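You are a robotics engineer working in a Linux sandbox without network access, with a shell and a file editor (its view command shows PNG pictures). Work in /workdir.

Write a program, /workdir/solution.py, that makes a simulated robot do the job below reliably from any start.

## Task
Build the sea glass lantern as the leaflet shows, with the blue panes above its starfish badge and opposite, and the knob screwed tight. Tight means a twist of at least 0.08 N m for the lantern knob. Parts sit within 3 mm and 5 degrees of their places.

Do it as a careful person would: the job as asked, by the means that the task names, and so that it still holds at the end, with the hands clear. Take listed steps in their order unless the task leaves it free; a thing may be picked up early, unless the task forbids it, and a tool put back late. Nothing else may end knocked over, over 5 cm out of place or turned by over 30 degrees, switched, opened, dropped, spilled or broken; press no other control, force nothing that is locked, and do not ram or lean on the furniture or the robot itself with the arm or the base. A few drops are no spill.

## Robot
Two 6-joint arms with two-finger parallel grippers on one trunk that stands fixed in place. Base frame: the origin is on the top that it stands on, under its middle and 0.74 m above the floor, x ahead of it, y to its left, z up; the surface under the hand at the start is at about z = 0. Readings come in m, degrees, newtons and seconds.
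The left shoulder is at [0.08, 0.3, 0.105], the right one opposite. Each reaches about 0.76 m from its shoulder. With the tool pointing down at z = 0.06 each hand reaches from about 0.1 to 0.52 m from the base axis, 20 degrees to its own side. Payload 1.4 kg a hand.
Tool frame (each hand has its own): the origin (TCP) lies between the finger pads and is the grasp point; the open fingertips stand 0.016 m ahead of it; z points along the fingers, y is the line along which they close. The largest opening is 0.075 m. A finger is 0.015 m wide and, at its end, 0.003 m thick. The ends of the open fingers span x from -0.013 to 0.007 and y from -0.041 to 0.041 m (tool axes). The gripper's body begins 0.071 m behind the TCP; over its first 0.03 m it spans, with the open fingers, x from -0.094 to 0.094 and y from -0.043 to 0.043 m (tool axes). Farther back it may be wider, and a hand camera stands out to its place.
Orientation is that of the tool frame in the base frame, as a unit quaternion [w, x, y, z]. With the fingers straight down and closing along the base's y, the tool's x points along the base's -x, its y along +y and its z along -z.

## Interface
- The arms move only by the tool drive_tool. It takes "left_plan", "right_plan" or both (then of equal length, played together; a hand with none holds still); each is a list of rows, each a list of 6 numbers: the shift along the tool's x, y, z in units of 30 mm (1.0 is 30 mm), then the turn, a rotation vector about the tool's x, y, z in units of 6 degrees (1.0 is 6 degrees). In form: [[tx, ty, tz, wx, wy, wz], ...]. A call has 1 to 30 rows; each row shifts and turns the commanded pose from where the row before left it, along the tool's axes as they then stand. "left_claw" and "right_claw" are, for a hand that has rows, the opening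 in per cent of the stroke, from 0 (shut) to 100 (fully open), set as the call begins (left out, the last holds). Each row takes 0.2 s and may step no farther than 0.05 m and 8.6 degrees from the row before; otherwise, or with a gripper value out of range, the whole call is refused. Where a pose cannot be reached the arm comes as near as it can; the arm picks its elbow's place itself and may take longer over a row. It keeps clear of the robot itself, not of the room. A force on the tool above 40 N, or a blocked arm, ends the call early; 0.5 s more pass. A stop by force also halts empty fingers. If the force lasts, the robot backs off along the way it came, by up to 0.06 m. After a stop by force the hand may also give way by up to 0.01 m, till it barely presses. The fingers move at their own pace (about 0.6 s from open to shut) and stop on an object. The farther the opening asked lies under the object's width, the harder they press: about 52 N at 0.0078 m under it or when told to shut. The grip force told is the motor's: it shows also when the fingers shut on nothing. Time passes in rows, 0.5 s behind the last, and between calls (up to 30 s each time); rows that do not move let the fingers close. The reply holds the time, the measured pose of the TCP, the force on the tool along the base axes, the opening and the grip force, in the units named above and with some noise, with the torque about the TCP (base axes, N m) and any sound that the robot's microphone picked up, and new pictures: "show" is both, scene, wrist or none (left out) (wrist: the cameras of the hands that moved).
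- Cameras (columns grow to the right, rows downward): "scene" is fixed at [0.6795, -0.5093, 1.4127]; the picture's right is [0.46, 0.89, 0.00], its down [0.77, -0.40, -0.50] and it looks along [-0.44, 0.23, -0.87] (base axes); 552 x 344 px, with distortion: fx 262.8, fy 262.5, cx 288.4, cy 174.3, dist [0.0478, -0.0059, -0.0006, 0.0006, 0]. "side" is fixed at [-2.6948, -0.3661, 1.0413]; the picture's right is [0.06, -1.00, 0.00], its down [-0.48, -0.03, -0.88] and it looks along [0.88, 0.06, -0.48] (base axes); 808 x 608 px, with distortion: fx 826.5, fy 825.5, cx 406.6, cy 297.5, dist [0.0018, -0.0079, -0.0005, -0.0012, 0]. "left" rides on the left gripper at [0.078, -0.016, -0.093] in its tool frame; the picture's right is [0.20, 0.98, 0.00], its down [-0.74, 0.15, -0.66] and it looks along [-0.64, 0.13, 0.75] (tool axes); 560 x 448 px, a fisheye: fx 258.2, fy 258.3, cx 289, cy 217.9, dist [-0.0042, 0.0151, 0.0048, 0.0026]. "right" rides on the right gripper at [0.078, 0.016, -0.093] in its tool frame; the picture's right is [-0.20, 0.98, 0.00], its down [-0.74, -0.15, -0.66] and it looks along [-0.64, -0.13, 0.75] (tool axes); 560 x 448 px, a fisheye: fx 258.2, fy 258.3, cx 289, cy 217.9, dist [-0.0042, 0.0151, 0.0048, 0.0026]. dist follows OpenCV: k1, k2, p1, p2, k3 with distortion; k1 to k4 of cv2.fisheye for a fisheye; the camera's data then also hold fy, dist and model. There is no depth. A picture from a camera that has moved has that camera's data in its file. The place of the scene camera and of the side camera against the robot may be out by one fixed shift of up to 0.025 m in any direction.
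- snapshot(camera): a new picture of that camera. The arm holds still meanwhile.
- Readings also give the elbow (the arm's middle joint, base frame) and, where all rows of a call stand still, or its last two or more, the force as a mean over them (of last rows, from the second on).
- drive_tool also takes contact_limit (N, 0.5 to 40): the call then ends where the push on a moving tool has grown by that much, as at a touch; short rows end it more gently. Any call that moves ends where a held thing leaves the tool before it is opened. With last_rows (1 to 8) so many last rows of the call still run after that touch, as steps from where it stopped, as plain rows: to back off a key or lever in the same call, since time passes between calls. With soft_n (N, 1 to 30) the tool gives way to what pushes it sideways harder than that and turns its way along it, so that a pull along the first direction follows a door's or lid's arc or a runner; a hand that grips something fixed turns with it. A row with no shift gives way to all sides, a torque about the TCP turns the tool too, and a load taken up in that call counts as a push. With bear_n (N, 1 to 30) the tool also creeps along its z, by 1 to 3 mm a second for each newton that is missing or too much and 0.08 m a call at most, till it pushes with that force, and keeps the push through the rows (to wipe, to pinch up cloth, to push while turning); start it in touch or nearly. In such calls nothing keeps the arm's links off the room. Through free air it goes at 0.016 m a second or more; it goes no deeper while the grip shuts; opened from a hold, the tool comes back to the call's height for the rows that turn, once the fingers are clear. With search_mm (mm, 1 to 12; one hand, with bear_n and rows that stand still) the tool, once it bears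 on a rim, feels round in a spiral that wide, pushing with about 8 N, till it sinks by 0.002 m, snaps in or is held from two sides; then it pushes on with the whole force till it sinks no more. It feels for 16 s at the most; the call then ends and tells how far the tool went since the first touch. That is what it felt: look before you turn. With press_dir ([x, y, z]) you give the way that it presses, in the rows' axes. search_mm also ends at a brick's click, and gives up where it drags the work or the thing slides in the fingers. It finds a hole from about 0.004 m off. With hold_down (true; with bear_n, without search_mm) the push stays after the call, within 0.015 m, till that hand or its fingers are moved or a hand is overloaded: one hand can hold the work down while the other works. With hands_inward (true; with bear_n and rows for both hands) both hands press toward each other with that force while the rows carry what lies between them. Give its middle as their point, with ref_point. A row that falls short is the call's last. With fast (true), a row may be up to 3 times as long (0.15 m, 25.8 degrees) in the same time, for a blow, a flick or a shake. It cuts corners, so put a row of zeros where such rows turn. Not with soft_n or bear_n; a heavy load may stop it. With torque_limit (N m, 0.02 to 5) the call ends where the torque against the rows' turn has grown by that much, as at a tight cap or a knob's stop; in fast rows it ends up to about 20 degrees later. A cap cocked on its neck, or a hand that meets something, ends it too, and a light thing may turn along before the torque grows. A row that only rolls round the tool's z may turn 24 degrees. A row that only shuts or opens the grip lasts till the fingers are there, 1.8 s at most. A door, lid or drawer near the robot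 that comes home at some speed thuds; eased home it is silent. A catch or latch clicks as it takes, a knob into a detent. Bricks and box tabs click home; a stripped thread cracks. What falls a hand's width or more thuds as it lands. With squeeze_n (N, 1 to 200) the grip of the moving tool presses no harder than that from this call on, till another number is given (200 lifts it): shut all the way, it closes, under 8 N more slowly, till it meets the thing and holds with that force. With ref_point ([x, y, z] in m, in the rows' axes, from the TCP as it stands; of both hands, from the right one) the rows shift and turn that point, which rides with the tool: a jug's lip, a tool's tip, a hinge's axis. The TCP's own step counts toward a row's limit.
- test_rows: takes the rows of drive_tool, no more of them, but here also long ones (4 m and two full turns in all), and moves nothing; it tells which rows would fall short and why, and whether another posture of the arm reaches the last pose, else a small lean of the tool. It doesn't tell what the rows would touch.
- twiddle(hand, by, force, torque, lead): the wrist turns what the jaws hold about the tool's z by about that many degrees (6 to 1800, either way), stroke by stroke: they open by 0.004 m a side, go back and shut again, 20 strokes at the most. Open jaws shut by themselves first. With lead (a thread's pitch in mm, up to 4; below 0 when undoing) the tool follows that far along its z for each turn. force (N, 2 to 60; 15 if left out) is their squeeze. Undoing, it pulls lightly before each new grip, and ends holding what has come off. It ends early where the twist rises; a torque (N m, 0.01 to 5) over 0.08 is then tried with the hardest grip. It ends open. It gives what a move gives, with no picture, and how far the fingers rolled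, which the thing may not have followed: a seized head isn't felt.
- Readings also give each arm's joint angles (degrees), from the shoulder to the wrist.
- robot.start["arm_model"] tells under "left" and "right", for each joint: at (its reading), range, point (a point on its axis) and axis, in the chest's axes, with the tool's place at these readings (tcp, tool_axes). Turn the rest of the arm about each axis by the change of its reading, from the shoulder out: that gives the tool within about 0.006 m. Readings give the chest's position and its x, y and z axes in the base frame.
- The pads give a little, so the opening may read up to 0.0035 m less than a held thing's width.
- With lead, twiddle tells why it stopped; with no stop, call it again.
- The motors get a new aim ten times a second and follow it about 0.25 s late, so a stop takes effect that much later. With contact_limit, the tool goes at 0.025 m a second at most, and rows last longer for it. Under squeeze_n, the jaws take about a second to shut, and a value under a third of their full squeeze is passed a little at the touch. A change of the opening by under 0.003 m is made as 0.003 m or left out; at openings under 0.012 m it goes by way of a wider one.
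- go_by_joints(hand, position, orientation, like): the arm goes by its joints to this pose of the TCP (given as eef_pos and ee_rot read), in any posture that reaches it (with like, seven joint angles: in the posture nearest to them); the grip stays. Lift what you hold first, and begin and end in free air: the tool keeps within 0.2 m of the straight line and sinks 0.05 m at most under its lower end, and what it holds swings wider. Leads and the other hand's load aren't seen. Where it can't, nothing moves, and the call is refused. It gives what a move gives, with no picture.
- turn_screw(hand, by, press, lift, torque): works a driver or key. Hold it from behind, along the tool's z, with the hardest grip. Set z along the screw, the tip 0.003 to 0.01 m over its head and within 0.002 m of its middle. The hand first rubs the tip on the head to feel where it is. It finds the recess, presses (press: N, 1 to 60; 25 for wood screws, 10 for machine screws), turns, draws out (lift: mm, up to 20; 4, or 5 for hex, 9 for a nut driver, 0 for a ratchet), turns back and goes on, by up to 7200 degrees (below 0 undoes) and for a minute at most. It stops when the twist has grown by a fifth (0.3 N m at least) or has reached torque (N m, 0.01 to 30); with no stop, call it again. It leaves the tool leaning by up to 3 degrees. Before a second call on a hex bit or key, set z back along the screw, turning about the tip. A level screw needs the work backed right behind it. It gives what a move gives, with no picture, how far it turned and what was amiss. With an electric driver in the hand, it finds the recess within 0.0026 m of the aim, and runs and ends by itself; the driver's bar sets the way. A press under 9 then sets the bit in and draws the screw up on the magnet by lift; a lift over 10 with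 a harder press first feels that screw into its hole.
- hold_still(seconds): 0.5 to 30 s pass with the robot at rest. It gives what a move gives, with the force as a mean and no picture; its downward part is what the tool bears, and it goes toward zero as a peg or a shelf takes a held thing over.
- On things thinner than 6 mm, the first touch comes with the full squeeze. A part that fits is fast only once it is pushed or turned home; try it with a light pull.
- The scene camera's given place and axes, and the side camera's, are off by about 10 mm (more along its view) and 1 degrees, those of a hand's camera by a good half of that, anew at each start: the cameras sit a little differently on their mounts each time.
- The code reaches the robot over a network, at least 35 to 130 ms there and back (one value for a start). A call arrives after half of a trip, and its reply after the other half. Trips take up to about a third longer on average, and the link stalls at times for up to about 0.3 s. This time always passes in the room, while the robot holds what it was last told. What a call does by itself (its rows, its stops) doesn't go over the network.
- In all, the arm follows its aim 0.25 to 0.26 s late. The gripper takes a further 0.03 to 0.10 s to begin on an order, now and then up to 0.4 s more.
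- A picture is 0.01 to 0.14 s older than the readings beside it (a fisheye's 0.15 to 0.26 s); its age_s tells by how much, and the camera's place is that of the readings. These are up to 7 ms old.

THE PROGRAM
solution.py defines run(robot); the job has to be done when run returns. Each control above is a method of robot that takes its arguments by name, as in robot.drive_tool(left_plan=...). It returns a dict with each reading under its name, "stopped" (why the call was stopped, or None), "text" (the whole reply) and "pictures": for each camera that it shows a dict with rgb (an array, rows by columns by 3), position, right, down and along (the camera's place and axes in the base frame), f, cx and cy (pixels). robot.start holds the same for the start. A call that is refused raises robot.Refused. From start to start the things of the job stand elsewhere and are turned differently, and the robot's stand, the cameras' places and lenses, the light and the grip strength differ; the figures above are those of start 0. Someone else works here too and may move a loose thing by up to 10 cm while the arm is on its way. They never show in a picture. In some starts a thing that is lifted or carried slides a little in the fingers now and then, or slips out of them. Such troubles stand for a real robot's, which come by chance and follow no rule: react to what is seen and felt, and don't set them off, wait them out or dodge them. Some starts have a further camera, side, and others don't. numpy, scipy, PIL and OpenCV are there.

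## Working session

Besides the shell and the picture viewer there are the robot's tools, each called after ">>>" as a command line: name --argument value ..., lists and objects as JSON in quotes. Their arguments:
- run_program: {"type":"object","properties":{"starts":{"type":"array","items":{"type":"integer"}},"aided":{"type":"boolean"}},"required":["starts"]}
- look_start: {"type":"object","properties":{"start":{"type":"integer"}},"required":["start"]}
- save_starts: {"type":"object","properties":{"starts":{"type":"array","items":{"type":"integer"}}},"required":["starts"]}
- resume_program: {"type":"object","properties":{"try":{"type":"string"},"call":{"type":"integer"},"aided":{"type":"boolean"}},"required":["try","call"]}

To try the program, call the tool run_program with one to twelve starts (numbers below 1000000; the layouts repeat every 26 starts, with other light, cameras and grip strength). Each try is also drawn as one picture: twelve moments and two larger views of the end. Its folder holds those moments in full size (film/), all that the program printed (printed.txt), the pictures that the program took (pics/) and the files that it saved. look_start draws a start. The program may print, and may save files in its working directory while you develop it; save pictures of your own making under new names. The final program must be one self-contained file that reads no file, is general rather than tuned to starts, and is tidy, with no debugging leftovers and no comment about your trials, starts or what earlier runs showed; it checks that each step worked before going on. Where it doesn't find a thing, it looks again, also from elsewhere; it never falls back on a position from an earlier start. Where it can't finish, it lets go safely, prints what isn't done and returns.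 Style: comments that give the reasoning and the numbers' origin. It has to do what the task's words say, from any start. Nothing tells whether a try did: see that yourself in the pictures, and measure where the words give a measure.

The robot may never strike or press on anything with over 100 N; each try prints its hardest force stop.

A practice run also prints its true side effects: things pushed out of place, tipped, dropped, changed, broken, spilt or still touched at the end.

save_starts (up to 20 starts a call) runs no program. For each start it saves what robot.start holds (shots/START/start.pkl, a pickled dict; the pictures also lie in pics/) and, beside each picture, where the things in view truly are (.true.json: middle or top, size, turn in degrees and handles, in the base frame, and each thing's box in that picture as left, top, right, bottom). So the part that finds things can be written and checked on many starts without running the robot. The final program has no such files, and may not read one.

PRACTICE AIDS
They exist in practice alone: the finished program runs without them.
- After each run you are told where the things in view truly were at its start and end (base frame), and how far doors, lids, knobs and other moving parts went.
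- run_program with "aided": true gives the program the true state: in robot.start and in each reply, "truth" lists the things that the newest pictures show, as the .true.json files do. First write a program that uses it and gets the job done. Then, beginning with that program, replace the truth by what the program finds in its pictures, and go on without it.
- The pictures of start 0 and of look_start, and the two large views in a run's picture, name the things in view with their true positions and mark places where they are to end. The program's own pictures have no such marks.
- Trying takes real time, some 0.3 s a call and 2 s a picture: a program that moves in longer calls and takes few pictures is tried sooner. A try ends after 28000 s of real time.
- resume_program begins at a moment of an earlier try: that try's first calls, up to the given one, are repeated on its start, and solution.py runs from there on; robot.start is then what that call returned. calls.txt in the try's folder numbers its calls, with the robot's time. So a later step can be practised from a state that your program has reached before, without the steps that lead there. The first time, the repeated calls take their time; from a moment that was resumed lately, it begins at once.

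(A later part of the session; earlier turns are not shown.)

View /workdir/m064.png

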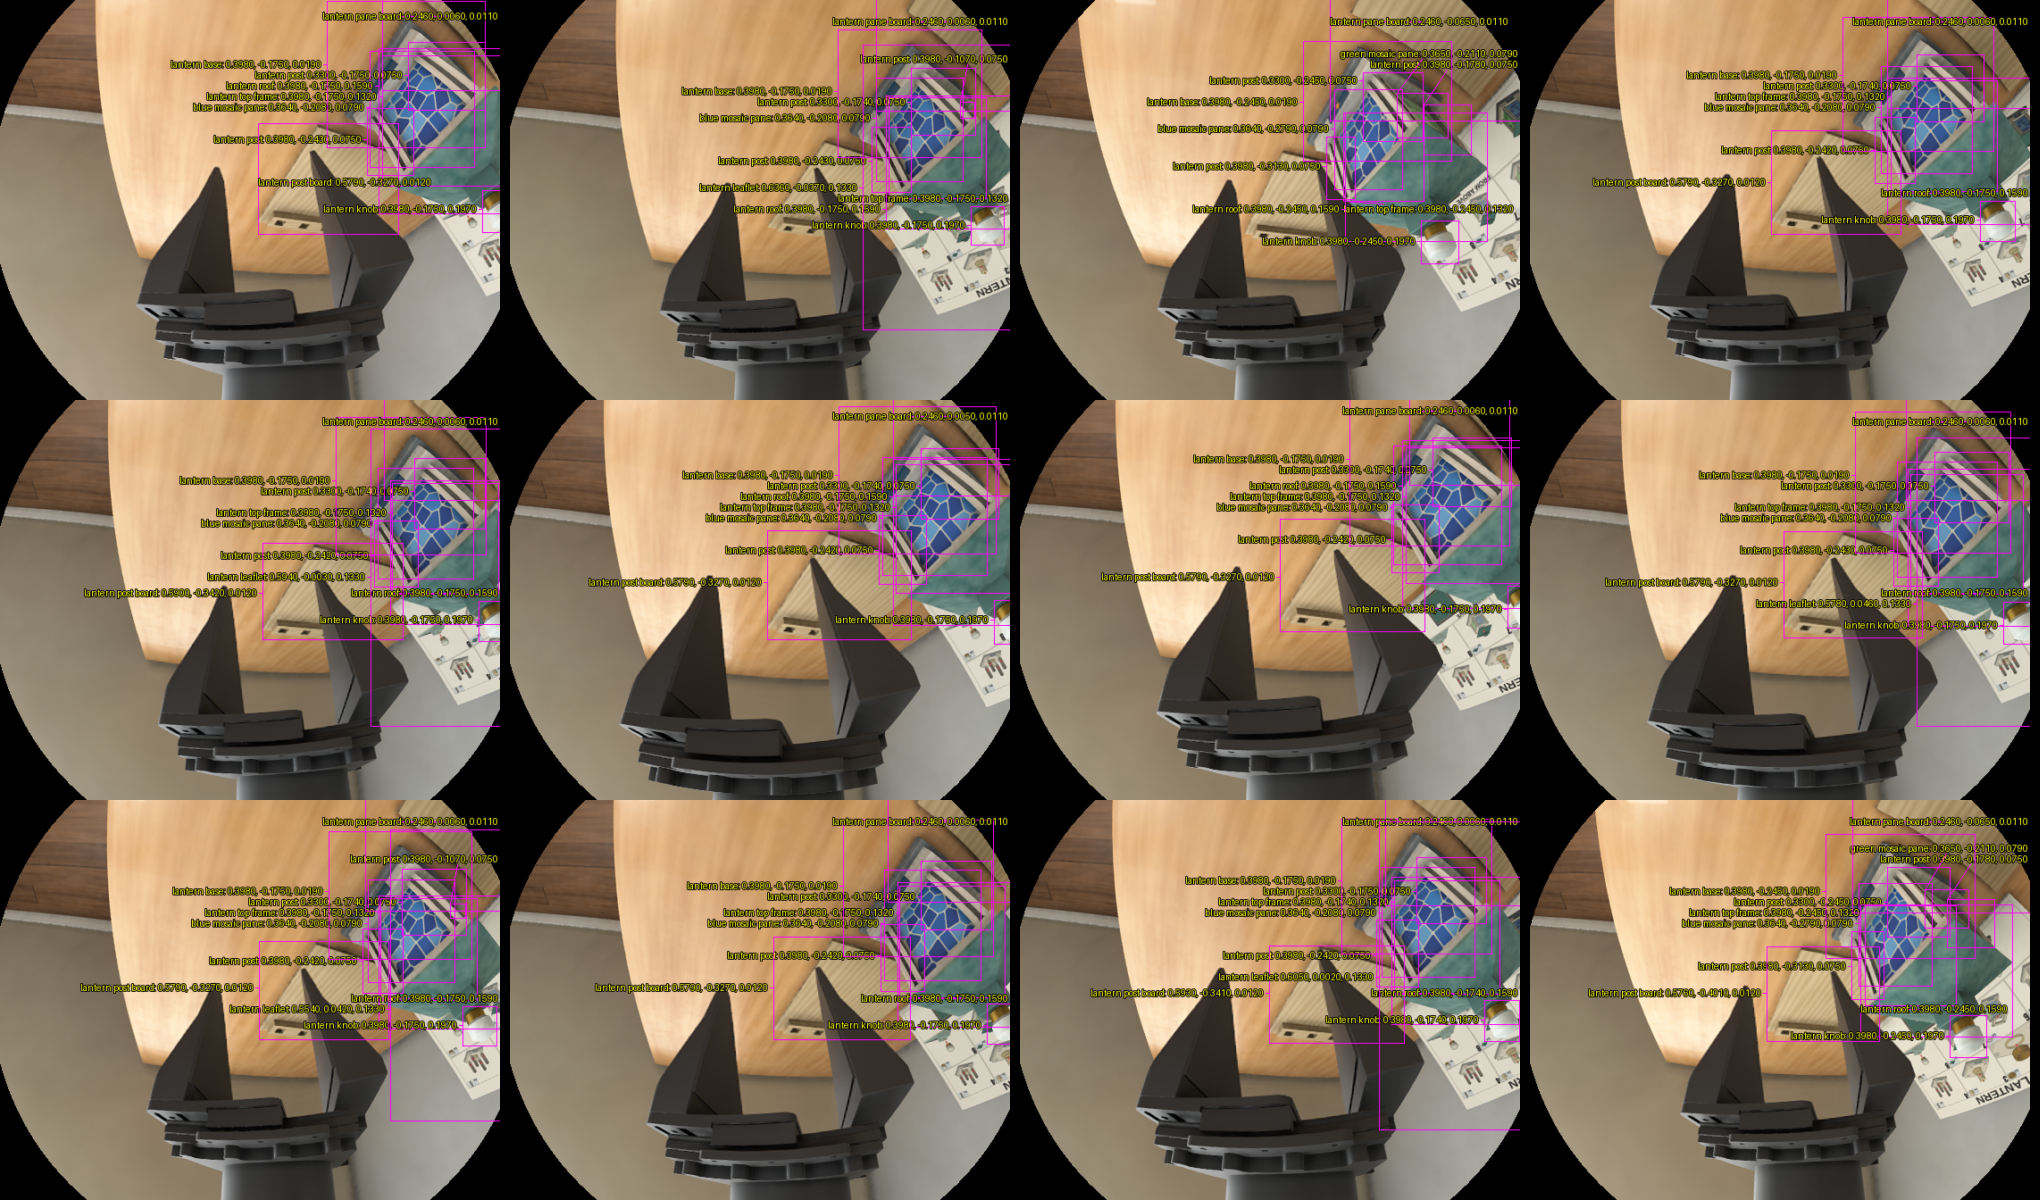

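```bash
cd /workdir && ls runs/064_start1172 && wc -c runs/064_*/printed.txt | tail -1; head -5 runs/064_start1172/calls.txt | cut -c1-200; for d in runs/064_*; do echo "$d $(awk '{print $2}' $d/calls.txt | cut -d'(' -f1 | sort | uniq -c | tr '\n' ' ' | tr -s ' ')"; done; grep -n "def run" -A32 solution.py; grep -n "def screw" -A75 solution.py
```

```text
calls.txt
film
film.png
pics
printed.txt
solution.py
0 total
1 2.0 s drive_tool
2 2.8 s go_by_joints
3 4.5 s drive_tool
4 5.3 s go_by_joints
5 7.7 s drive_tool
runs/064_start1170  1 1001.8 1 1004.1 1 1006.5 1 1008.9 1 101.9 1 1014.7 1 1015.5 1 1016.4 1 1019.0 1 102.9 1 1021.3 1 1023.7 1 1026.1 1 1031.9 1 1032.7 1 1033.7 1 1036.1 1 1038.5 1 1040.9 1 1043.3 1 1049.1 1 1049.8 1 1050.8 1 1053.5 1 1055.9 1 1058.3 1 1060.7 1 1066.5 1 1067.3 1 1068.2 1 107.5 1 1070.9 1 1073.3 1 1075.7 1 1078.1 1 108.4 1 1083.9 1 1084.7 1 1085.7 1 1088.1 1 1090.5 1 1092.9 1 1095.3 1 11.0 1 11.8 1 1101.1 1 1101.9 1 1102.8 1 1105.5 1 1107.9 1 1110.3 1 1112.7 1 1118.5 1 1119.2 1 1120.2 1 1122.7 1 1125.1 1 1127.5 1 1128.3 1 1132.7 1 1133.4 1 1134.4 1 1136.9 1 1139.3 1 1140.1 1 1143.1 1 1143.8 1 1144.8 1 1147.7 1 1148.9 1 115.0 1 1150.9 1 1151.7 1 1156.2 1 1157.1 1 1162.3 1 1163.2 1 1167.2 1 118.4 1 122.4 1 124.4 1 126.3 1 129.5 1 131.3 1 132.2 1 136.8 1 138.9 1 14.2 1 140.8 1 142.2 1 143.6 1 145.2 1 146.9 1 148.9 1 15.0 1 150.2 1 152.2 1 154.1 1 158.3 1 160.2 1 162.1 1 163.3 1 165.3 1 167.3 1 168.1 1 17.4 1 173.1 1 175.6 1 177.5 1 178.9 1 18.2 1 180.2 1 181.6 1 183.2 1 185.0 1 187.0 1 188.2 1 190.2 1 191.2 1 195.1 1 196.0 1 199.0 1 2.0 1 2.8 1 20.4 1 200.8 1 204.9 1 206.8 1 208.7 1 210.6 1 212.6 1 213.5 1 218.7 1 220.8 1 222.5 1 223.9 1 225.5 1 227.6 1 229.2 1 230.6 1 231.9 1 233.7 1 235.3 1 237.1 1 238.3 1 240.6 1 241.5 1 245.0 1 245.9 1 249.1 1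 251.1 1 255.6 1 257.6 1 259.5 1 261.5 1 263.4 1 264.3 1 268.1 1 270.2 1 272.0 1 273.5 1 274.9 1 276.5 1 278.1 1 279.9 1 281.8 1 283.1 1 285.4 1 286.3 1 289.0 1 289.9 1 293.3 1 294.9 1 297.8 1 300.1 1 302.2 1 303.3 1 305.5 1 307.5 1 308.4 1 313.5 1 315.7 1 317.6 1 319.0 1 320.4 1 321.7 1 323.5 1 325.3 1 327.3 1 328.6 1 331.2 1 332.2 1 335.8 1 336.8 1 340.8 1 343.0 1 346.5 1 348.4 1 350.3 1 352.8 1 355.0 1 355.9 1 362.8 1 363.8 1 365.9 1 367.9 1 370.1 1 371.5 1 373.1 1 374.9 1 377.1 1 381.6 1 382.9 1 384.9 1 385.8 1 389.2 1 390.1 1 393.1 1 394.7 1 398.1 1 4.6 1 400.2 1 402.3 1 404.9 1 407.1 1 407.9 1 414.8 1 416.9 1 418.8 1 420.3 1 421.7 1 423.1 1 425.3 1 426.6 1 428.2 1 430.0 1 432.4 1 437.3 1 438.6 1 440.8 1 441.7 1 444.9 1 445.8 1 448.8 1 450.7 1 454.1 1 456.0 1 458.0 1 460.4 1 462.6 1 463.4 1 468.5 1 470.6 1 472.4 1 474.0 1 475.4 1 476.8 1 479.2 1 480.5 1 482.3 1 483.9 1 486.1 1 491.0 1 492.3 1 494.5 1 495.4 1 498.6 1 499.5 1 5.4 1 501.9 1 503.3 1 508.5 1 51.1 1 510.4 1 512.3 1 513.3 1 515.5 1 517.4 1 518.3 1 522.4 1 524.5 1 526.5 1 527.9 1 529.2 1 530.8 1 533.2 1 534.6 1 535.9 1 537.3 1 538.9 1 540.7 1 542.9 1 547.8 1 549.1 1 55.1 1 551.5 1 552.5 1 555.1 1 556.0 1 559.6 1 56.2 1 560.7 1 562.5 1 563.3 1 566.9 1 567.8 1 571.4 1 572.4 1 576.0 1 576.9 1 580.5 1 583.5 1 585.9 1 587.8 1 589.7 1 592.1 1 596.9 1 597.9 1 599.2 1 601.4 1 603.3 1 604.6 1 606.0 1 607.4 1 609.6 1 611.0 1 612.3 1 613.7 1 615.5 1 617.1 1 619.3 1 62.8 1 624.2 1 625.5 1 627.7 1 628.7 1 63.6 1 631.9 1 632.8 1 637.0 1 638.3 1 641.7 1 643.5 1 645.3 1 647.3 1 649.3 1 650.2 1 656.7 1 658.8 1 660.7 1 662.1 1 663.7 1 665.0 1 666.8 1 668.6 1 67.7 1 670.4 1 671.7 1 673.7 1 674.7 1 680.2 1 681.9 1 684.0 1 685.2 1 687.8 1 689.6 1 690.5 1 695.3 1 697.4 1 699.3 1 7.8 1 700.7 1 702.3 1 704.0 1 705.6 1 706.9 1 708.9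 1 709.9 1 715.8 1 716.6 1 722.3 1 726.2 1 732.5 1 734.2 1 736.3 1 739.5 1 74.4 1 741.2 1 742.2 1 749.2 1 75.2 1 751.3 1 753.4 1 755.1 1 757.1 1 758.1 1 759.8 1 76.9 1 761.0 1 763.0 1 764.0 1 766.2 1 767.9 1 769.8 1 773.2 1 774.2 1 777.2 1 779.6 1 78.8 1 782.0 1 784.4 1 790.2 1 791.0 1 792.0 1 794.6 1 797.0 1 799.4 1 8.6 1 801.8 1 807.6 1 808.4 1 809.4 1 81.4 1 812.1 1 814.4 1 816.8 1 819.2 1 825.0 1 825.8 1 826.7 1 829.5 1 83.2 1 831.9 1 834.2 1 836.6 1 84.1 1 842.4 1 843.2 1 844.1 1 846.6 1 849.0 1 851.4 1 853.8 1 859.6 1 860.4 1 861.4 1 863.8 1 866.2 1 868.6 1 871.0 1 876.8 1 877.6 1 878.5 1 881.2 1 883.6 1 886.0 1 888.4 1 89.4 1 894.2 1 895.0 1 895.9 1 898.4 1 900.8 1 903.2 1 905.6 1 91.5 1 911.4 1 912.1 1 913.1 1 915.6 1 918.0 1 920.4 1 922.8 1 928.5 1 929.3 1 93.5 1 930.3 1 932.8 1 935.2 1 937.6 1 940.0 1 945.8 1 946.5 1 947.5 1 95.2 1 950.2 1 952.6 1 955.0 1 957.4 1 963.1 1 963.9 1 964.9 1 967.4 1 969.8 1 97.0 1 972.2 1 974.5 1 98.6 1 980.3 1 981.1 1 982.1 1 984.6 1 986.9 1 989.3 1 99.9 1 991.7 1 997.3 1 998.1 1 999.1 
runs/064_start1172  1 100.8 1 1000.6 1 1002.0 1 1003.8 1 1005.6 1 1006.5 1 1008.2 1 1009.4 1 101.7 1 1011.4 1 1012.4 1 1014.2 1 1015.9 1 1017.7 1 1018.7 1 1022.1 1 1023.0 1 1026.1 1 1028.5 1 1030.9 1 1033.3 1 1039.0 1 1039.8 1 1040.8 1 1043.2 1 1045.6 1 1048.0 1 1050.4 1 1056.1 1 1056.9 1 1057.8 1 1060.3 1 1062.7 1 1065.1 1 1067.5 1 1073.3 1 1074.0 1 1075.0 1 1077.5 1 1079.9 1 108.3 1 1082.2 1 1084.6 1 109.1 1 1090.4 1 1091.2 1 1092.1 1 1094.8 1 1097.2 1 1099.5 1 11.0 1 11.8 1 1101.9 1 1107.7 1 1108.5 1 1109.4 1 1112.1 1 1114.5 1 1116.8 1 1119.2 1 112.6 1 1125.0 1 1125.7 1 1126.7 1 1129.4 1 1131.8 1 1134.1 1 1136.5 1 1142.3 1 1143.0 1 1144.0 1 1146.7 1 1149.0 1 1151.4 1 1153.8 1 1159.5 1 116.8 1 1160.3 1 1161.3 1 1162.5 1 1164.9 1 1167.3 1 1169.6 1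 1172.0 1 1177.8 1 1178.5 1 1179.5 1 118.5 1 1182.2 1 1184.6 1 1186.9 1 1189.3 1 1195.1 1 1195.8 1 1196.8 1 1199.3 1 120.5 1 1201.7 1 1204.1 1 1206.5 1 1212.2 1 1213.0 1 1214.0 1 1216.6 1 1219.0 1 1221.4 1 1223.7 1 1229.5 1 1230.3 1 1231.2 1 1233.7 1 1236.1 1 1238.5 1 124.0 1 1240.8 1 1246.6 1 1247.4 1 1248.3 1 1251.0 1 1253.4 1 1255.8 1 1258.2 1 126.0 1 1264.3 1 1265.1 1 1266.0 1 1268.7 1 127.0 1 1271.1 1 1273.5 1 1275.8 1 1281.6 1 1282.4 1 1283.3 1 1285.8 1 1288.2 1 1290.5 1 1292.9 1 1298.7 1 1299.4 1 1300.4 1 1302.9 1 1305.3 1 1307.6 1 131.7 1 1310.0 1 1315.8 1 1316.5 1 1317.5 1 1320.0 1 1322.3 1 1324.7 1 1327.1 1 133.8 1 1332.9 1 1333.6 1 1334.6 1 1337.2 1 1339.6 1 1342.0 1 1344.4 1 135.7 1 1350.1 1 1350.9 1 1351.9 1 1354.8 1 1357.1 1 1359.5 1 1361.9 1 1367.6 1 1368.4 1 1369.4 1 137.5 1 1371.8 1 1374.4 1 1376.8 1 1377.6 1 1381.9 1 1382.7 1 1383.7 1 1386.2 1 1388.5 1 1389.3 1 139.2 1 1392.3 1 1393.0 1 1394.0 1 1396.9 1 1398.0 1 14.2 1 1400.0 1 1400.9 1 1403.5 1 1404.5 1 1407.7 1 1408.6 1 141.2 1 1411.5 1 142.5 1 144.5 1 146.2 1 15.0 1 150.9 1 152.6 1 154.5 1 156.5 1 158.4 1 159.3 1 163.6 1 165.7 1 167.3 1 168.7 1 17.3 1 170.1 1 171.4 1 173.2 1 175.0 1 176.9 1 178.3 1 18.1 1 180.3 1 181.4 1 184.5 1 185.4 1 189.0 1 190.8 1 194.0 1 195.8 1 197.7 1 199.7 1 2.0 1 2.8 1 20.3 1 201.7 1 202.5 1 207.3 1 209.4 1 211.3 1 212.7 1 214.0 1 215.4 1 216.9 1 218.7 1 220.7 1 221.9 1 224.2 1 225.1 1 227.5 1 228.4 1 231.4 1 233.4 1 238.6 1 240.7 1 242.5 1 244.5 1 246.5 1 247.3 1 251.1 1 253.2 1 254.9 1 256.3 1 257.7 1 259.0 1 260.6 1 262.4 1 264.3 1 265.8 1 268.0 1 269.0 1 272.6 1 273.6 1 276.5 1 278.1 1 281.9 1 284.0 1 285.8 1 287.8 1 289.7 1 290.6 1 295.5 1 297.6 1 299.6 1 300.9 1 302.5 1 304.2 1 306.2 1 307.5 1 309.9 1 310.9 1 313.1 1 314.0 1 317.0 1 319.1 1 325.5 1 327.6 1 329.5 1 332.2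 1 334.2 1 335.1 1 342.0 1 343.1 1 345.2 1 347.1 1 348.6 1 350.8 1 352.3 1 353.7 1 355.1 1 356.8 1 358.6 1 360.8 1 364.8 1 366.1 1 368.1 1 369.0 1 372.6 1 373.5 1 375.9 1 377.3 1 382.8 1 384.7 1 386.6 1 388.7 1 390.7 1 391.6 1 398.7 1 399.9 1 4.5 1 401.9 1 403.6 1 404.9 1 406.5 1 407.9 1 410.0 1 411.4 1 412.8 1 414.3 1 416.1 1 418.3 1 422.5 1 423.8 1 425.8 1 426.7 1 430.7 1 431.6 1 434.4 1 436.2 1 440.1 1 441.9 1 443.8 1 446.0 1 448.1 1 449.0 1 454.0 1 456.1 1 458.0 1 459.4 1 460.7 1 462.1 1 464.2 1 465.8 1 467.1 1 468.9 1 470.7 1 472.9 1 477.8 1 479.0 1 481.2 1 482.1 1 485.6 1 486.4 1 488.8 1 490.1 1 494.5 1 495.6 1 497.6 1 498.4 1 5.3 1 502.2 1 503.1 1 506.0 1 507.0 1 51.1 1 510.1 1 511.0 1 513.8 1 515.5 1 518.4 1 519.3 1 522.3 1 525.5 1 527.7 1 529.5 1 531.6 1 533.7 1 535.7 1 536.5 1 54.9 1 540.6 1 542.7 1 544.6 1 546.8 1 548.3 1 55.8 1 550.1 1 552.3 1 557.4 1 558.7 1 560.9 1 561.8 1 563.8 1 564.6 1 567.6 1 568.7 1 570.7 1 571.5 1 573.9 1 574.8 1 577.8 1 578.7 1 580.4 1 581.2 1 585.4 1 588.3 1 590.6 1 592.6 1 594.7 1 597.2 1 60.8 1 601.8 1 602.7 1 604.3 1 606.4 1 608.3 1 610.5 1 612.1 1 613.6 1 615.4 1 617.6 1 622.7 1 624.0 1 626.1 1 627.1 1 629.1 1 630.0 1 633.1 1 634.3 1 638.1 1 639.8 1 64.7 1 641.7 1 644.1 1 646.0 1 646.9 1 653.6 1 655.7 1 657.6 1 658.9 1 660.3 1 661.9 1 663.6 1 665.4 1 667.5 1 669.5 1 670.5 1 676.2 1 677.3 1 679.5 1 68.6 1 680.3 1 683.1 1 684.0 1 687.0 1 687.9 1 690.7 1 691.6 1 694.2 1 696.7 1 698.9 1 699.8 1 7.7 1 70.7 1 703.3 1 705.7 1 709.5 1 711.5 1 713.4 1 715.9 1 717.7 1 718.6 1 72.7 1 722.5 1 724.6 1 726.5 1 727.8 1 729.2 1 730.5 1 732.3 1 733.9 1 735.4 1 736.7 1 738.7 1 739.7 1 745.1 1 746.0 1 75.4 1 751.6 1 755.7 1 758.9 1 761.2 1 763.1 1 766.6 1 768.4 1 769.3 1 77.2 1 773.9 1 775.9 1 777.8 1 779.6 1 78.1 1 781.1 1 782.1 1 784.0 1 785.6 1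 787.0 1 788.8 1 790.5 1 791.5 1 793.2 1 795.3 1 796.7 1 798.5 1 8.5 1 800.2 1 801.2 1 802.9 1 804.8 1 806.4 1 808.1 1 809.9 1 81.2 1 810.9 1 812.6 1 814.3 1 815.6 1 817.2 1 818.8 1 819.7 1 821.5 1 823.1 1 824.5 1 825.9 1 827.6 1 829.4 1 83.4 1 830.4 1 831.9 1 832.7 1 835.8 1 836.7 1 841.2 1 844.8 1 849.3 1 85.3 1 851.4 1 853.3 1 854.6 1 856.4 1 858.0 1 858.9 1 86.7 1 860.6 1 862.3 1 864.1 1 865.8 1 866.8 1 868.5 1 870.4 1 871.7 1 873.1 1 874.4 1 876.2 1 878.0 1 878.9 1 88.1 1 880.6 1 882.5 1 883.9 1 885.2 1 887.0 1 888.5 1 889.5 1 89.6 1 891.2 1 893.1 1 894.7 1 896.1 1 897.4 1 899.2 1 900.8 1 901.7 1 903.4 1 905.3 1 906.7 1 908.0 1 909.4 1 91.2 1 911.2 1 912.7 1 913.7 1 915.4 1 917.1 1 918.4 1 92.5 1 920.2 1 922.0 1 922.9 1 924.6 1 926.5 1 927.9 1 929.5 1 931.0 1 932.0 1 933.7 1 934.5 1 937.4 1 938.3 1 94.3 1 942.8 1 946.6 1 950.6 1 952.7 1 954.6 1 956.0 1 957.3 1 958.6 1 96.3 1 960.6 1 961.6 1 965.6 1 966.4 1 97.2 1 971.0 1 975.5 1 978.1 1 979.8 1 981.7 1 982.9 1 986.4 1 988.2 1 989.1 1 993.9 1 996.0 1 997.9 1 999.2 
runs/064_start1174  1 10.5 1 1001.7 1 1002.5 1 1003.5 1 1006.0 1 1008.4 1 1010.8 1 1013.3 1 1019.1 1 1019.9 1 102.8 1 1020.9 1 1023.4 1 1025.8 1 1028.3 1 1030.7 1 1036.5 1 1037.3 1 1038.3 1 104.0 1 1040.8 1 1043.3 1 1045.7 1 1048.1 1 1053.9 1 1054.7 1 1055.7 1 1056.9 1 1059.3 1 106.2 1 1061.7 1 1064.1 1 1066.5 1 1072.4 1 1073.2 1 1074.2 1 1076.7 1 1079.1 1 108.2 1 1081.5 1 1082.3 1 1086.7 1 1087.5 1 1088.6 1 1089.9 1 109.8 1 1092.3 1 1094.7 1 1095.5 1 1098.5 1 1099.3 1 1100.4 1 1103.3 1 1104.5 1 1106.5 1 1107.4 1 111.4 1 1110.5 1 1111.5 1 1115.7 1 1116.7 1 1120.1 1 113.2 1 114.9 1 116.2 1 118.3 1 119.3 1 12.9 1 123.5 1 124.5 1 13.7 1 131.0 1 134.3 1 136.2 1 137.9 1 139.9 1 143.7 1 145.5 1 146.5 1 152.4 1 154.6 1 156.6 1 158.4 1 16.1 1 160.0 1 162.0 1 163.3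 1 165.4 1 167.2 1 17.0 1 171.7 1 173.8 1 175.7 1 177.7 1 180.0 1 180.9 1 185.5 1 187.6 1 189.5 1 19.4 1 190.9 1 192.3 1 193.9 1 195.8 1 197.8 1 199.1 1 2.9 1 20.2 1 201.1 1 202.2 1 206.7 1 207.6 1 210.7 1 212.5 1 217.2 1 219.1 1 22.4 1 221.2 1 223.2 1 225.2 1 226.1 1 231.4 1 233.5 1 235.2 1 236.7 1 238.3 1 240.1 1 242.1 1 243.4 1 245.7 1 246.7 1 249.9 1 250.9 1 254.5 1 256.4 1 261.4 1 263.6 1 265.5 1 267.5 1 269.5 1 270.4 1 274.8 1 276.9 1 278.8 1 280.4 1 281.9 1 283.6 1 285.5 1 287.5 1 288.8 1 291.0 1 292.1 1 295.5 1 296.5 1 3.7 1 300.1 1 301.6 1 306.2 1 308.3 1 310.2 1 312.2 1 314.4 1 315.3 1 321.2 1 323.6 1 325.6 1 327.4 1 329.2 1 331.4 1 333.4 1 334.8 1 336.2 1 337.8 1 339.4 1 341.1 1 343.1 1 344.4 1 346.6 1 347.7 1 351.9 1 352.9 1 356.9 1 359.4 1 362.9 1 365.0 1 366.9 1 369.3 1 371.4 1 372.2 1 378.9 1 381.1 1 383.0 1 384.4 1 385.8 1 387.2 1 389.4 1 391.2 1 392.8 1 395.1 1 400.2 1 401.5 1 403.7 1 404.7 1 408.5 1 409.5 1 412.5 1 414.2 1 420.0 1 422.0 1 423.9 1 426.5 1 428.5 1 429.4 1 436.0 1 438.1 1 440.0 1 441.5 1 442.9 1 444.3 1 446.5 1 448.1 1 449.5 1 451.1 1 452.9 1 455.1 1 460.1 1 461.4 1 463.6 1 464.6 1 468.1 1 469.0 1 471.8 1 473.8 1 478.0 1 479.9 1 481.8 1 484.2 1 486.2 1 487.1 1 492.8 1 494.9 1 496.9 1 498.3 1 500.5 1 502.1 1 503.7 1 505.3 1 507.1 1 509.4 1 514.5 1 515.8 1 518.0 1 519.0 1 522.2 1 523.2 1 525.6 1 527.1 1 53.2 1 532.1 1 534.0 1 536.1 1 538.8 1 540.8 1 541.6 1 545.9 1 548.0 1 550.0 1 551.4 1 552.8 1 554.2 1 556.6 1 558.0 1 559.6 1 561.2 1 563.7 1 568.6 1 570.0 1 572.3 1 573.3 1 576.5 1 577.4 1 579.9 1 58.6 1 581.1 1 586.4 1 588.1 1 59.6 1 590.0 1 592.4 1 594.4 1 595.3 1 6.4 1 603.2 1 605.6 1 607.5 1 609.0 1 610.6 1 612.4 1 614.2 1 615.5 1 617.6 1 618.6 1 624.8 1 626.5 1 628.6 1 629.8 1 632.9 1 634.7 1 635.6 1 639.7 1 640.7 1 642.1 1 644.2 1 646.1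 1 647.7 1 649.4 1 651.2 1 652.8 1 654.3 1 656.3 1 657.3 1 663.4 1 664.3 1 67.0 1 670.2 1 674.4 1 677.3 1 679.8 1 681.8 1 685.4 1 687.2 1 688.1 1 693.8 1 696.0 1 697.9 1 699.3 1 7.2 1 700.7 1 702.5 1 704.5 1 705.5 1 707.5 1 708.7 1 71.2 1 710.7 1 711.8 1 713.2 1 714.9 1 716.8 1 720.2 1 721.2 1 722.4 1 725.4 1 727.8 1 730.2 1 732.7 1 738.5 1 739.3 1 740.3 1 742.9 1 745.3 1 747.7 1 750.2 1 756.0 1 756.8 1 757.8 1 760.4 1 762.8 1 765.2 1 767.6 1 773.4 1 774.2 1 775.2 1 778.0 1 78.9 1 780.4 1 782.8 1 785.2 1 791.0 1 791.9 1 792.9 1 795.6 1 798.0 1 800.4 1 802.9 1 808.7 1 809.5 1 810.5 1 813.2 1 815.6 1 818.1 1 82.7 1 820.5 1 826.1 1 826.9 1 827.9 1 830.7 1 833.1 1 835.5 1 837.9 1 84.5 1 843.8 1 844.6 1 845.8 1 848.3 1 850.7 1 853.1 1 855.5 1 86.4 1 861.4 1 862.2 1 863.2 1 865.7 1 868.1 1 870.6 1 873.1 1 878.9 1 879.7 1 880.7 1 883.2 1 885.7 1 888.1 1 89.2 1 890.5 1 896.3 1 897.1 1 898.1 1 9.6 1 900.7 1 903.1 1 905.5 1 907.9 1 91.0 1 913.7 1 914.5 1 915.6 1 918.5 1 92.0 1 920.9 1 923.3 1 925.8 1 931.6 1 932.4 1 933.4 1 935.9 1 938.4 1 940.8 1 943.2 1 949.0 1 949.8 1 950.8 1 953.5 1 956.0 1 958.4 1 960.8 1 966.6 1 967.4 1 968.5 1 971.0 1 973.4 1 975.9 1 978.3 1 984.1 1 984.9 1 985.9 1 988.5 1 991.0 1 993.4 1 995.8 
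runs/064_start1176  1 100.7 1 1002.2 1 1003.0 1 1004.0 1 1006.5 1 1008.9 1 1011.2 1 1013.6 1 1019.4 1 102.4 1 1020.2 1 1021.2 1 1023.7 1 1026.1 1 1028.4 1 1030.8 1 1036.4 1 1037.2 1 1038.2 1 104.0 1 1040.7 1 1043.1 1 1045.5 1 1047.8 1 105.3 1 1053.6 1 1054.4 1 1055.4 1 1057.9 1 1060.4 1 1062.8 1 1063.5 1 1067.9 1 1068.7 1 1069.7 1 107.4 1 1072.2 1 1074.6 1 1075.4 1 1078.4 1 1079.2 1 108.3 1 1080.1 1 1083.0 1 1084.2 1 1086.3 1 1087.2 1 1090.6 1 1091.5 1 1096.6 1 1097.5 1 11.0 1 11.8 1 1101.5 1 113.2 1 114.1 1 120.7 1 123.9 1 127.7 1 129.5 1 131.4 1 135.0 1 136.9 1 137.9 1 14.2 1 142.8 1 145.0 1 146.9 1 148.3 1 15.0 1 150.4 1 152.0 1 154.0 1 155.3 1 157.3 1 159.1 1 163.2 1 165.1 1 166.9 1 168.9 1 17.4 1 170.9 1 171.8 1 176.3 1 177.2 1 18.2 1 182.0 1 182.9 1 186.3 1 187.2 1 190.9 1 193.0 1 194.9 1 196.3 1 198.1 1 199.6 1 2.0 1 2.8 1 20.6 1 201.6 1 202.9 1 204.9 1 205.9 1 209.2 1 210.1 1 213.1 1 214.9 1 218.9 1 220.8 1 222.7 1 224.7 1 226.6 1 227.5 1 232.8 1 234.8 1 236.7 1 238.1 1 239.7 1 241.1 1 242.9 1 244.8 1 246.7 1 248.6 1 250.2 1 252.0 1 254.0 1 256.1 1 257.6 1 259.0 1 260.4 1 262.0 1 263.8 1 265.7 1 267.0 1 269.2 1 270.2 1 273.2 1 274.2 1 277.2 1 279.2 1 284.4 1 286.5 1 288.5 1 290.5 1 292.5 1 293.4 1 297.2 1 299.5 1 301.4 1 302.8 1 304.2 1 306.0 1 307.6 1 309.3 1 310.6 1 312.8 1 313.8 1 316.5 1 317.4 1 321.0 1 322.5 1 325.9 1 328.0 1 330.0 1 331.0 1 333.0 1 335.2 1 336.1 1 341.0 1 343.1 1 345.1 1 346.8 1 348.6 1 350.6 1 351.9 1 354.5 1 355.5 1 358.3 1 359.2 1 362.8 1 364.9 1 368.4 1 370.2 1 372.3 1 374.9 1 377.1 1 377.9 1 385.1 1 386.0 1 388.1 1 390.0 1 391.5 1 392.9 1 394.3 1 396.7 1 398.0 1 399.8 1 4.6 1 401.6 1 403.8 1 408.3 1 409.6 1 411.6 1 412.5 1 416.4 1 417.3 1 420.2 1 421.8 1 425.0 1 427.1 1 429.0 1 430.4 1 432.8 1 434.8 1 435.7 1 442.5 1 443.5 1 445.6 1 447.4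 1 449.6 1 451.0 1 452.4 1 453.7 1 455.5 1 457.1 1 459.3 1 464.4 1 465.6 1 467.7 1 468.6 1 472.0 1 472.9 1 475.7 1 477.5 1 481.3 1 483.2 1 485.3 1 486.2 1 488.6 1 490.6 1 491.5 1 496.3 1 498.4 1 5.4 1 500.3 1 501.7 1 503.0 1 505.2 1 506.8 1 508.4 1 509.8 1 51.4 1 511.5 1 513.3 1 515.5 1 520.4 1 521.7 1 523.9 1 524.9 1 527.5 1 528.4 1 531.2 1 532.6 1 538.9 1 540.8 1 542.8 1 544.0 1 546.4 1 548.4 1 549.2 1 55.4 1 553.3 1 555.5 1 557.4 1 558.8 1 56.3 1 561.2 1 562.5 1 564.1 1 565.9 1 568.1 1 573.0 1 574.3 1 576.5 1 577.5 1 580.1 1 581.0 1 584.6 1 585.8 1 589.3 1 591.0 1 592.8 1 595.0 1 596.8 1 597.7 1 604.1 1 606.0 1 608.0 1 609.5 1 611.1 1 612.7 1 614.4 1 616.4 1 617.5 1 623.3 1 625.0 1 626.9 1 629.5 1 63.0 1 631.3 1 632.2 1 636.4 1 638.5 1 64.1 1 640.4 1 642.0 1 643.7 1 645.4 1 646.7 1 648.7 1 649.7 1 655.8 1 656.6 1 662.7 1 667.0 1 669.6 1 671.3 1 673.2 1 677.2 1 679.0 1 679.9 1 68.1 1 684.0 1 686.1 1 688.0 1 689.4 1 691.1 1 692.9 1 693.9 1 695.8 1 697.0 1 699.0 1 7.8 1 700.0 1 701.6 1 703.3 1 705.2 1 708.6 1 709.5 1 712.6 1 715.0 1 717.4 1 719.8 1 725.4 1 726.2 1 727.2 1 729.9 1 732.2 1 734.6 1 737.0 1 74.7 1 742.8 1 743.6 1 744.5 1 747.2 1 749.6 1 752.0 1 754.4 1 76.3 1 760.2 1 761.0 1 761.9 1 764.5 1 766.9 1 769.3 1 771.7 1 777.5 1 778.3 1 779.2 1 78.0 1 781.8 1 784.1 1 786.5 1 788.9 1 794.7 1 795.5 1 796.4 1 798.9 1 8.6 1 80.0 1 801.3 1 803.7 1 806.1 1 811.9 1 812.7 1 813.6 1 816.4 1 818.7 1 82.8 1 821.1 1 823.5 1 829.3 1 830.1 1 831.0 1 833.5 1 835.9 1 838.3 1 84.5 1 840.7 1 846.5 1 847.3 1 848.2 1 85.5 1 850.9 1 853.3 1 855.7 1 858.1 1 863.9 1 864.7 1 865.7 1 868.1 1 870.5 1 872.9 1 875.3 1 881.1 1 881.9 1 882.8 1 885.5 1 887.9 1 890.3 1 892.7 1 898.5 1 899.3 1 90.8 1 900.2 1 902.9 1 905.3 1 907.7 1 910.1 1 915.9 1 916.6 1 917.6 1 920.1 1 922.5 1 924.9 1 927.3 1 93.0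 1 933.1 1 933.9 1 934.8 1 937.5 1 939.9 1 94.9 1 942.3 1 944.7 1 950.5 1 951.4 1 952.3 1 954.8 1 957.2 1 959.6 1 96.3 1 962.0 1 967.8 1 968.5 1 969.5 1 97.7 1 972.0 1 974.4 1 976.8 1 979.2 1 985.0 1 985.8 1 986.7 1 989.2 1 99.1 1 991.6 1 994.0 1 996.4 
< truncated lines 17-23 >
....4 1 565.4 1 566.6 1 569.1 1 57.8 1 571.2 1 572.1 1 577.2 1 579.4 1 58.7 1 581.4 1 582.8 1 584.3 1 585.8 1 588.2 1 589.9 1 591.3 1 593.2 1 594.8 1 597.1 1 6.5 1 602.1 1 603.5 1 605.7 1 606.7 1 610.2 1 611.2 1 613.9 1 615.3 1 619.8 1 621.8 1 623.8 1 626.2 1 628.3 1 629.2 1 633.4 1 635.6 1 637.8 1 639.4 1 640.9 1 643.2 1 644.8 1 646.3 1 647.7 1 649.6 1 65.4 1 651.4 1 653.7 1 658.9 1 66.3 1 660.2 1 662.5 1 663.6 1 666.2 1 667.2 1 670.9 1 672.2 1 675.9 1 677.7 1 679.8 1 681.9 1 683.8 1 684.7 1 691.2 1 693.2 1 695.2 1 696.8 1 698.7 1 7.3 1 70.3 1 700.3 1 701.7 1 703.8 1 704.9 1 711.3 1 713.3 1 715.3 1 716.6 1 719.2 1 721.1 1 722.1 1 727.2 1 729.4 1 731.3 1 732.8 1 734.2 1 735.7 1 737.5 1 739.2 1 740.8 1 742.2 1 744.5 1 745.5 1 750.0 1 750.9 1 755.0 1 759.3 1 761.7 1 763.5 1 765.8 1 769.4 1 77.1 1 77.9 1 771.3 1 772.2 1 775.9 1 778.0 1 780.2 1 781.8 1 783.9 1 785.7 1 786.8 1 789.3 1 79.1 1 790.6 1 792.7 1 793.8 1 795.4 1 797.2 1 799.1 1 802.6 1 803.6 1 805.0 1 808.0 1 81.2 1 810.5 1 813.0 1 815.4 1 82.1 1 821.2 1 822.1 1 823.2 1 825.8 1 828.2 1 830.7 1 833.1 1 839.0 1 839.9 1 84.6 1 840.9 1 843.5 1 846.0 1 848.4 1 85.6 1 850.9 1 856.7 1 857.6 1 858.6 1 861.4 1 863.9 1 866.3 1 868.8 1 874.6 1 875.5 1 876.6 1 879.3 1 881.8 1 884.3 1 886.7 1 89.1 1 892.6 1 893.4 1 894.5 1 897.3 1 899.8 1 9.8 1 90.2 1 902.2 1 904.7 1 910.6 1 911.4 1 912.5 1 915.0 1 917.5 1 920.0 1 922.4 1 928.3 1 929.2 1 930.2 1 932.8 1 935.3 1 937.7 1 94.4 1 940.2 1 946.0 1 946.9 1 947.9 1 95.4 1 950.5 1 953.0 1 955.4 1 957.9 1 963.7 1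 964.6 1 965.6 1 968.4 1 970.8 1 973.3 1 975.8 1 981.7 1 982.6 1 983.6 1 986.2 1 988.7 1 991.1 1 993.6 1 999.5 
runs/064_start1192  1 10.5 1 1000.9 1 1001.7 1 1002.7 1 1005.4 1 1007.9 1 1010.3 1 1012.7 1 1018.5 1 1019.3 1 102.1 1 1020.3 1 1022.9 1 1025.3 1 1027.7 1 103.1 1 1030.1 1 1036.0 1 1036.8 1 1037.8 1 1040.5 1 1043.0 1 1045.4 1 1047.8 1 1053.6 1 1054.4 1 1055.4 1 1058.2 1 1060.6 1 1063.0 1 1063.8 1 1068.2 1 1069.1 1 107.4 1 1070.1 1 1071.2 1 1073.8 1 1076.2 1 1077.1 1 1080.1 1 1080.9 1 1081.9 1 1084.8 1 1086.0 1 1088.1 1 1088.9 1 1092.6 1 1093.6 1 1098.7 1 1099.6 1 110.9 1 1102.9 1 115.2 1 117.0 1 118.9 1 119.9 1 12.9 1 123.5 1 125.3 1 126.3 1 13.8 1 131.2 1 133.4 1 135.2 1 136.8 1 138.2 1 139.6 1 141.4 1 143.2 1 145.8 1 147.2 1 149.2 1 151.0 1 155.3 1 157.3 1 159.2 1 16.2 1 160.6 1 162.6 1 164.6 1 165.6 1 17.0 1 170.7 1 173.1 1 175.2 1 176.6 1 178.2 1 180.1 1 181.9 1 183.9 1 185.2 1 187.2 1 188.3 1 19.5 1 192.0 1 193.0 1 196.0 1 197.9 1 20.3 1 202.4 1 204.3 1 206.2 1 208.2 1 210.3 1 211.2 1 216.2 1 218.4 1 22.5 1 220.1 1 221.7 1 223.2 1 225.0 1 226.8 1 228.8 1 230.1 1 232.4 1 233.4 1 236.0 1 237.0 1 240.4 1 242.4 1 246.3 1 248.4 1 250.3 1 252.5 1 254.6 1 255.5 1 259.7 1 261.8 1 263.7 1 265.1 1 266.9 1 268.8 1 270.8 1 272.9 1 274.3 1 275.9 1 277.7 1 279.9 1 281.2 1 283.5 1 284.5 1 288.0 1 288.9 1 292.6 1 294.1 1 298.5 1 3.0 1 3.8 1 300.6 1 302.5 1 304.5 1 306.5 1 307.4 1 313.5 1 315.9 1 318.0 1 319.4 1 320.9 1 322.3 1 323.9 1 325.7 1 327.7 1 329.1 1 331.5 1 332.5 1 336.8 1 337.8 1 341.8 1 344.4 1 348.0 1 350.1 1 352.0 1 354.6 1 356.7 1 357.6 1 364.5 1 366.6 1 368.6 1 370.0 1 371.6 1 373.0 1 375.4 1 376.8 1 378.2 1 379.6 1 381.2 1 383.1 1 385.5 1 390.6 1 392.0 1 394.0 1 395.0 1 398.8 1 399.7 1 402.8 1 404.4 1 410.2 1 412.1 1 414.0 1 415.2 1 417.5 1 419.5 1 420.4 1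 427.2 1 429.3 1 431.4 1 432.8 1 434.2 1 436.4 1 437.9 1 439.3 1 441.1 1 442.9 1 445.1 1 450.3 1 451.6 1 453.8 1 454.8 1 459.3 1 460.2 1 463.4 1 465.4 1 470.4 1 472.3 1 474.2 1 476.6 1 478.6 1 479.5 1 485.3 1 487.4 1 489.3 1 491.8 1 493.2 1 494.8 1 496.6 1 498.2 1 500.4 1 505.4 1 506.7 1 508.9 1 509.9 1 513.1 1 514.1 1 516.5 1 518.0 1 523.2 1 525.2 1 527.1 1 529.5 1 53.3 1 531.5 1 532.4 1 536.6 1 537.6 1 539.0 1 541.2 1 543.1 1 544.5 1 546.9 1 548.5 1 550.4 1 552.6 1 557.6 1 558.9 1 560.9 1 561.9 1 565.1 1 566.1 1 57.0 1 57.9 1 570.3 1 571.5 1 575.6 1 577.5 1 579.5 1 581.5 1 583.5 1 584.4 1 588.5 1 590.6 1 592.4 1 594.2 1 595.8 1 597.5 1 598.8 1 6.4 1 600.9 1 602.0 1 606.0 1 607.8 1 609.7 1 612.5 1 614.4 1 615.3 1 619.7 1 62.5 1 621.8 1 623.8 1 625.2 1 626.8 1 628.6 1 630.2 1 631.6 1 633.6 1 634.6 1 641.4 1 642.3 1 649.0 1 650.0 1 654.0 1 657.7 1 659.4 1 66.7 1 661.5 1 665.3 1 667.2 1 668.1 1 672.5 1 673.9 1 675.3 1 677.5 1 679.4 1 680.8 1 682.4 1 684.2 1 685.2 1 687.2 1 688.4 1 690.4 1 691.5 1 693.1 1 694.8 1 697.0 1 7.3 1 700.4 1 701.4 1 702.7 1 706.0 1 708.4 1 71.0 1 710.8 1 713.2 1 719.0 1 719.8 1 720.9 1 723.4 1 725.8 1 728.2 1 73.2 1 730.7 1 736.5 1 737.3 1 738.3 1 741.0 1 743.5 1 745.9 1 748.3 1 75.2 1 754.1 1 754.9 1 755.9 1 758.9 1 761.3 1 763.7 1 766.1 1 771.9 1 772.8 1 773.8 1 776.5 1 778.9 1 78.0 1 781.4 1 783.8 1 789.6 1 790.4 1 791.4 1 794.2 1 796.6 1 799.0 1 80.0 1 801.4 1 807.3 1 808.1 1 809.1 1 81.0 1 811.6 1 814.1 1 816.5 1 818.9 1 824.7 1 825.5 1 826.5 1 829.1 1 831.5 1 833.9 1 836.4 1 84.5 1 842.2 1 843.0 1 844.0 1 846.7 1 849.1 1 851.5 1 854.0 1 859.8 1 86.7 1 860.6 1 861.6 1 864.4 1 866.8 1 869.2 1 871.6 1 877.4 1 878.2 1 879.2 1 88.6 1 880.4 1 882.8 1 885.2 1 887.6 1 890.0 1 895.8 1 896.6 1 897.6 1 9.7 1 90.5 1 900.2 1 902.6 1 905.0 1 907.4 1 913.3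 1 914.1 1 915.1 1 917.7 1 92.3 1 920.1 1 922.5 1 924.9 1 93.9 1 930.8 1 931.6 1 932.6 1 935.3 1 937.7 1 940.1 1 942.6 1 948.4 1 949.2 1 95.2 1 950.2 1 952.8 1 955.2 1 957.6 1 960.0 1 965.8 1 966.6 1 967.7 1 97.3 1 970.2 1 972.6 1 975.0 1 977.4 1 98.2 1 983.3 1 984.1 1 985.1 1 987.8 1 990.2 1 992.6 1 995.0 
1706:    def run(self, aims, rest=0, **options):
1707-        """Commands these joint angles, one for each row, and then stands for some rows. A call
1708-        takes 30 rows, in units of 30 mm and 6 degrees."""
1709-        poses = self.chain.links(np.vstack([self.aim, *aims]))[0]
1710-        rows = [to_twist(inv(a) @ b) / np.repeat([30 * MM, 6 * DEG], 3)
1711-                for a, b in zip(poses, poses[1:])] + [np.zeros(6)] * rest
1712-        for first in range(0, len(rows), 30):
1713-            if len(aims):
1714-                self.aim = aims[min(first + 30, len(aims)) - 1]
1715-            last = first + 30 >= len(rows)
1716-            self.send(rows[first:first + 30],
1717-                      **{k: v for k, v in options.items() if last or k != "show"})
1718-
1719-    def follow(self, route, pace=35 * MM, rest=1, touching=False, wait=0, **options):
1720-        """Goes along straight lines in joint space, by this much for each row, and by less than
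1721-        the 8.6 degrees that a row may turn."""
1722-        aims, at = [self.aim] * (1 + wait), self.tool.q
1723-        for goal in route:
1724-            move, at = goal - at, goal
1725-            self.lead = np.where(np.abs(move) > 0.1, self.lag * np.sign(move),
1726-                                 self.lead.clip(-0.6 * self.lag, 0.6 * self.lag))
1727-            ends = aims[-1], goal + self.lead - self.droop
1728-            way = self.chain.links(np.linspace(*ends, 9))[0]
1729-            steps = np.array([to_twist(inv(a) @ b) for a, b in zip(way, way[1:])])
1730-            count = 8 * max(np.linalg.norm(steps[:, :3], axis=1).max() / pace,
1731-                            np.linalg.norm(steps[:, 3:], axis=1).max() / min(7.5 * DEG, pace / 0.2))
1732-            aims += list(np.linspace(*ends, int(max(count, np.abs(move).max() / 10)) + 2)[1:])
1733-        self.run(aims[1:], rest, **options)
1734-        if not touching:
1735-            miss = (np.abs(move) > 0.5) * (self.tool.q - at).clip(-0.3, 0.3)
1736-            self.droop += 0.25 * miss
1737-            self.lag[3:] = (self.lag - 0.08 * miss * np.sign(move))[3:].clip(0.2, 1)
1738-
--
2694:def run(robot):
2695-    job = Job(robot)
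2696-    try:
2697-        job.find_kit()
2698-        job.build()
2699-        for name in job.astray():
2700-            print(f"Not done: the {name} no longer sits in its place")
2701-    except Exception as trouble:        # whatever it is, the hand must not be left gripping
2702-        counts = Counter(parts[0].name for parts, _, _ in job.todo)
2703-        left = [f"fit {count} x {name}" for name, count in counts.items()] if job.kit else ["fit the parts"]
2704-        print(f"Stopped: {trouble}. Not done:", ", ".join(left + ["tighten the knob"]))
2705-    try:
2706-        job.leave()
2707-    except Exception as trouble:
2708-        print(f"The hand may not be clear of the lantern: {trouble}")
2567:    def screw(self):
2568-        """The hand cannot stand upright over the lantern, so it swings round the knob, leaning,
2569-        stroke by stroke. The thread has 6 turns of 1 mm. Once the knob is tight the pads slip on
2570-        it, at 0.2 to 0.8 N m with a squeeze of 30 N, which spares the thread. They would soon walk
2571-        off it, so the twist is read every 35 degrees."""
2572-        arm, mover, base, knob = self.arm, self.mover, self.kit.base, self.kit.knob
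2573-        hold, headings = self.sweep()
2574-        legs = np.array_split(np.arange(1, len(headings)), (len(headings) + 5) // 7)
2575-
2576-        def hands():
2577-            """Swinging round the base's axis draws the loose roof toward the middle."""
2578-            axis = apply(base.pose(), (inv(base.pose()) @ knob.pose())[2, 3] * EZ)
2579-            return np.array([shift(*axis) @ spin(a) @ hold for a in headings])
2580-
2581-        middle = len(headings) // 2
2582-        knob.turn(spin(headings[middle] - heading(knob.pose()[:3, 0])))
2583-        mover.reach(knob, KNOB, hold)
2584-        arm.follow(self.planner.solve(hands())[0][middle::-1], rest=2, touching=True)
2585-        # The reading holds the joints' friction too, some 0.07 N m, which free strokes show.
2586-        free, tight, turned, height = [[0.07] for _ in legs], 0, 0, self.knob_height()
2587-        while tight < 2:
2588-            if turned > 10 * 360:
2589-                raise Trouble("the knob does not come tight")
2590-            mover.centre(hands()[0])
2591-            mover.clasp(knob, KNOB, 30 if turned < 7.5 * 360 else 45)
2592-            route = self.planner.solve(hands())[0]
2593-            for leg, readings in zip(legs, free):
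2594-                # A push of 1.5 N keeps the roof down.
2595-                arm.follow([q + arm.strain(q, -1.5 * EZ) for q in route[leg]], rest=2, touching=True)
2596-                turned += 5 * len(leg)
2597-                torque = arm.reply["right_torque"][2]
2598-                if height < 3.5 * MM and torque - np.median(readings) > TWIST:
2599-                    tight += 1
2600-                    arm.relax()     # so the wound-up wrist does not spring as the fingers open
2601-                    break
2602-                tight = 0
2603-                readings.append(torque)
2604-            arm.follow(route[leg[-1] - 1::-1], rest=2, touching=True, wait=2, right_claw=arm.claw(42 * MM))
2605-            arm.anchor()
2606-            knob.loosen(slack(knob, 0.5, 0.5))
2607-            height = self.knob_height()
2608-        arm.follow(route[1:middle], touching=True)
2609-
2610-    def tighten(self):
2611-        for count in range(3):
2612-            try:
2613-                if count:
2614-                    self.release(KNOB)
2615-                    self.kit.refind(self.kit.base)
2616-                self.screw()
2617-                return self.release(KNOB)
2618-            except Trouble as trouble:
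2619-                reason = trouble
2620-        self.release(KNOB)
2621-        raise reason
2622-
2623-    # The whole.
2624-
2625-    def steps(self):
2626-        """Each seat, with the like parts that can go there and their handling. Far seats come
2627-        before near ones, which would be in the arm's way. The heights are those measured on the
2628-        built lantern."""
2629-        kit, base, foot = self.kit, self.kit.base, self.world.chain.points[0]
2630-
2631-        def outward(items):
2632-            return sorted(items, key=lambda item: np.linalg.norm((item.pose()[:3, 3] - foot)[:2]))
2633-
2634-        steps = [([kit.holder], HOLDER, Seat(base, shift(z=DECK * MM), entry=6)),
2635-                 ([kit.candle], CANDLE, Seat(kit.holder, shift(z=3 * MM), entry=19))]
2636-        sockets = [Seat(base, shift(x * PITCH * MM, y * PITCH * MM, 14.6 * MM), entry=17.4)
2637-                   for x, y in CORNERS]
2638-        posts = outward(kit.posts)[::-1]
2639-        steps += [(posts, POST, seat) for seat in outward(sockets)[::-1]]
2640-        # A pane has to pass between the posts' pins before it meets their grooves.
2641-        for colour, turns in (("blue", (0, 180)), ("green", (90, 270))):
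2642-            slots = [Seat(base, spin(turn) @ shift(0, -PITCH * MM, DECK * MM), entry=95, clear=105, drop=50)
```

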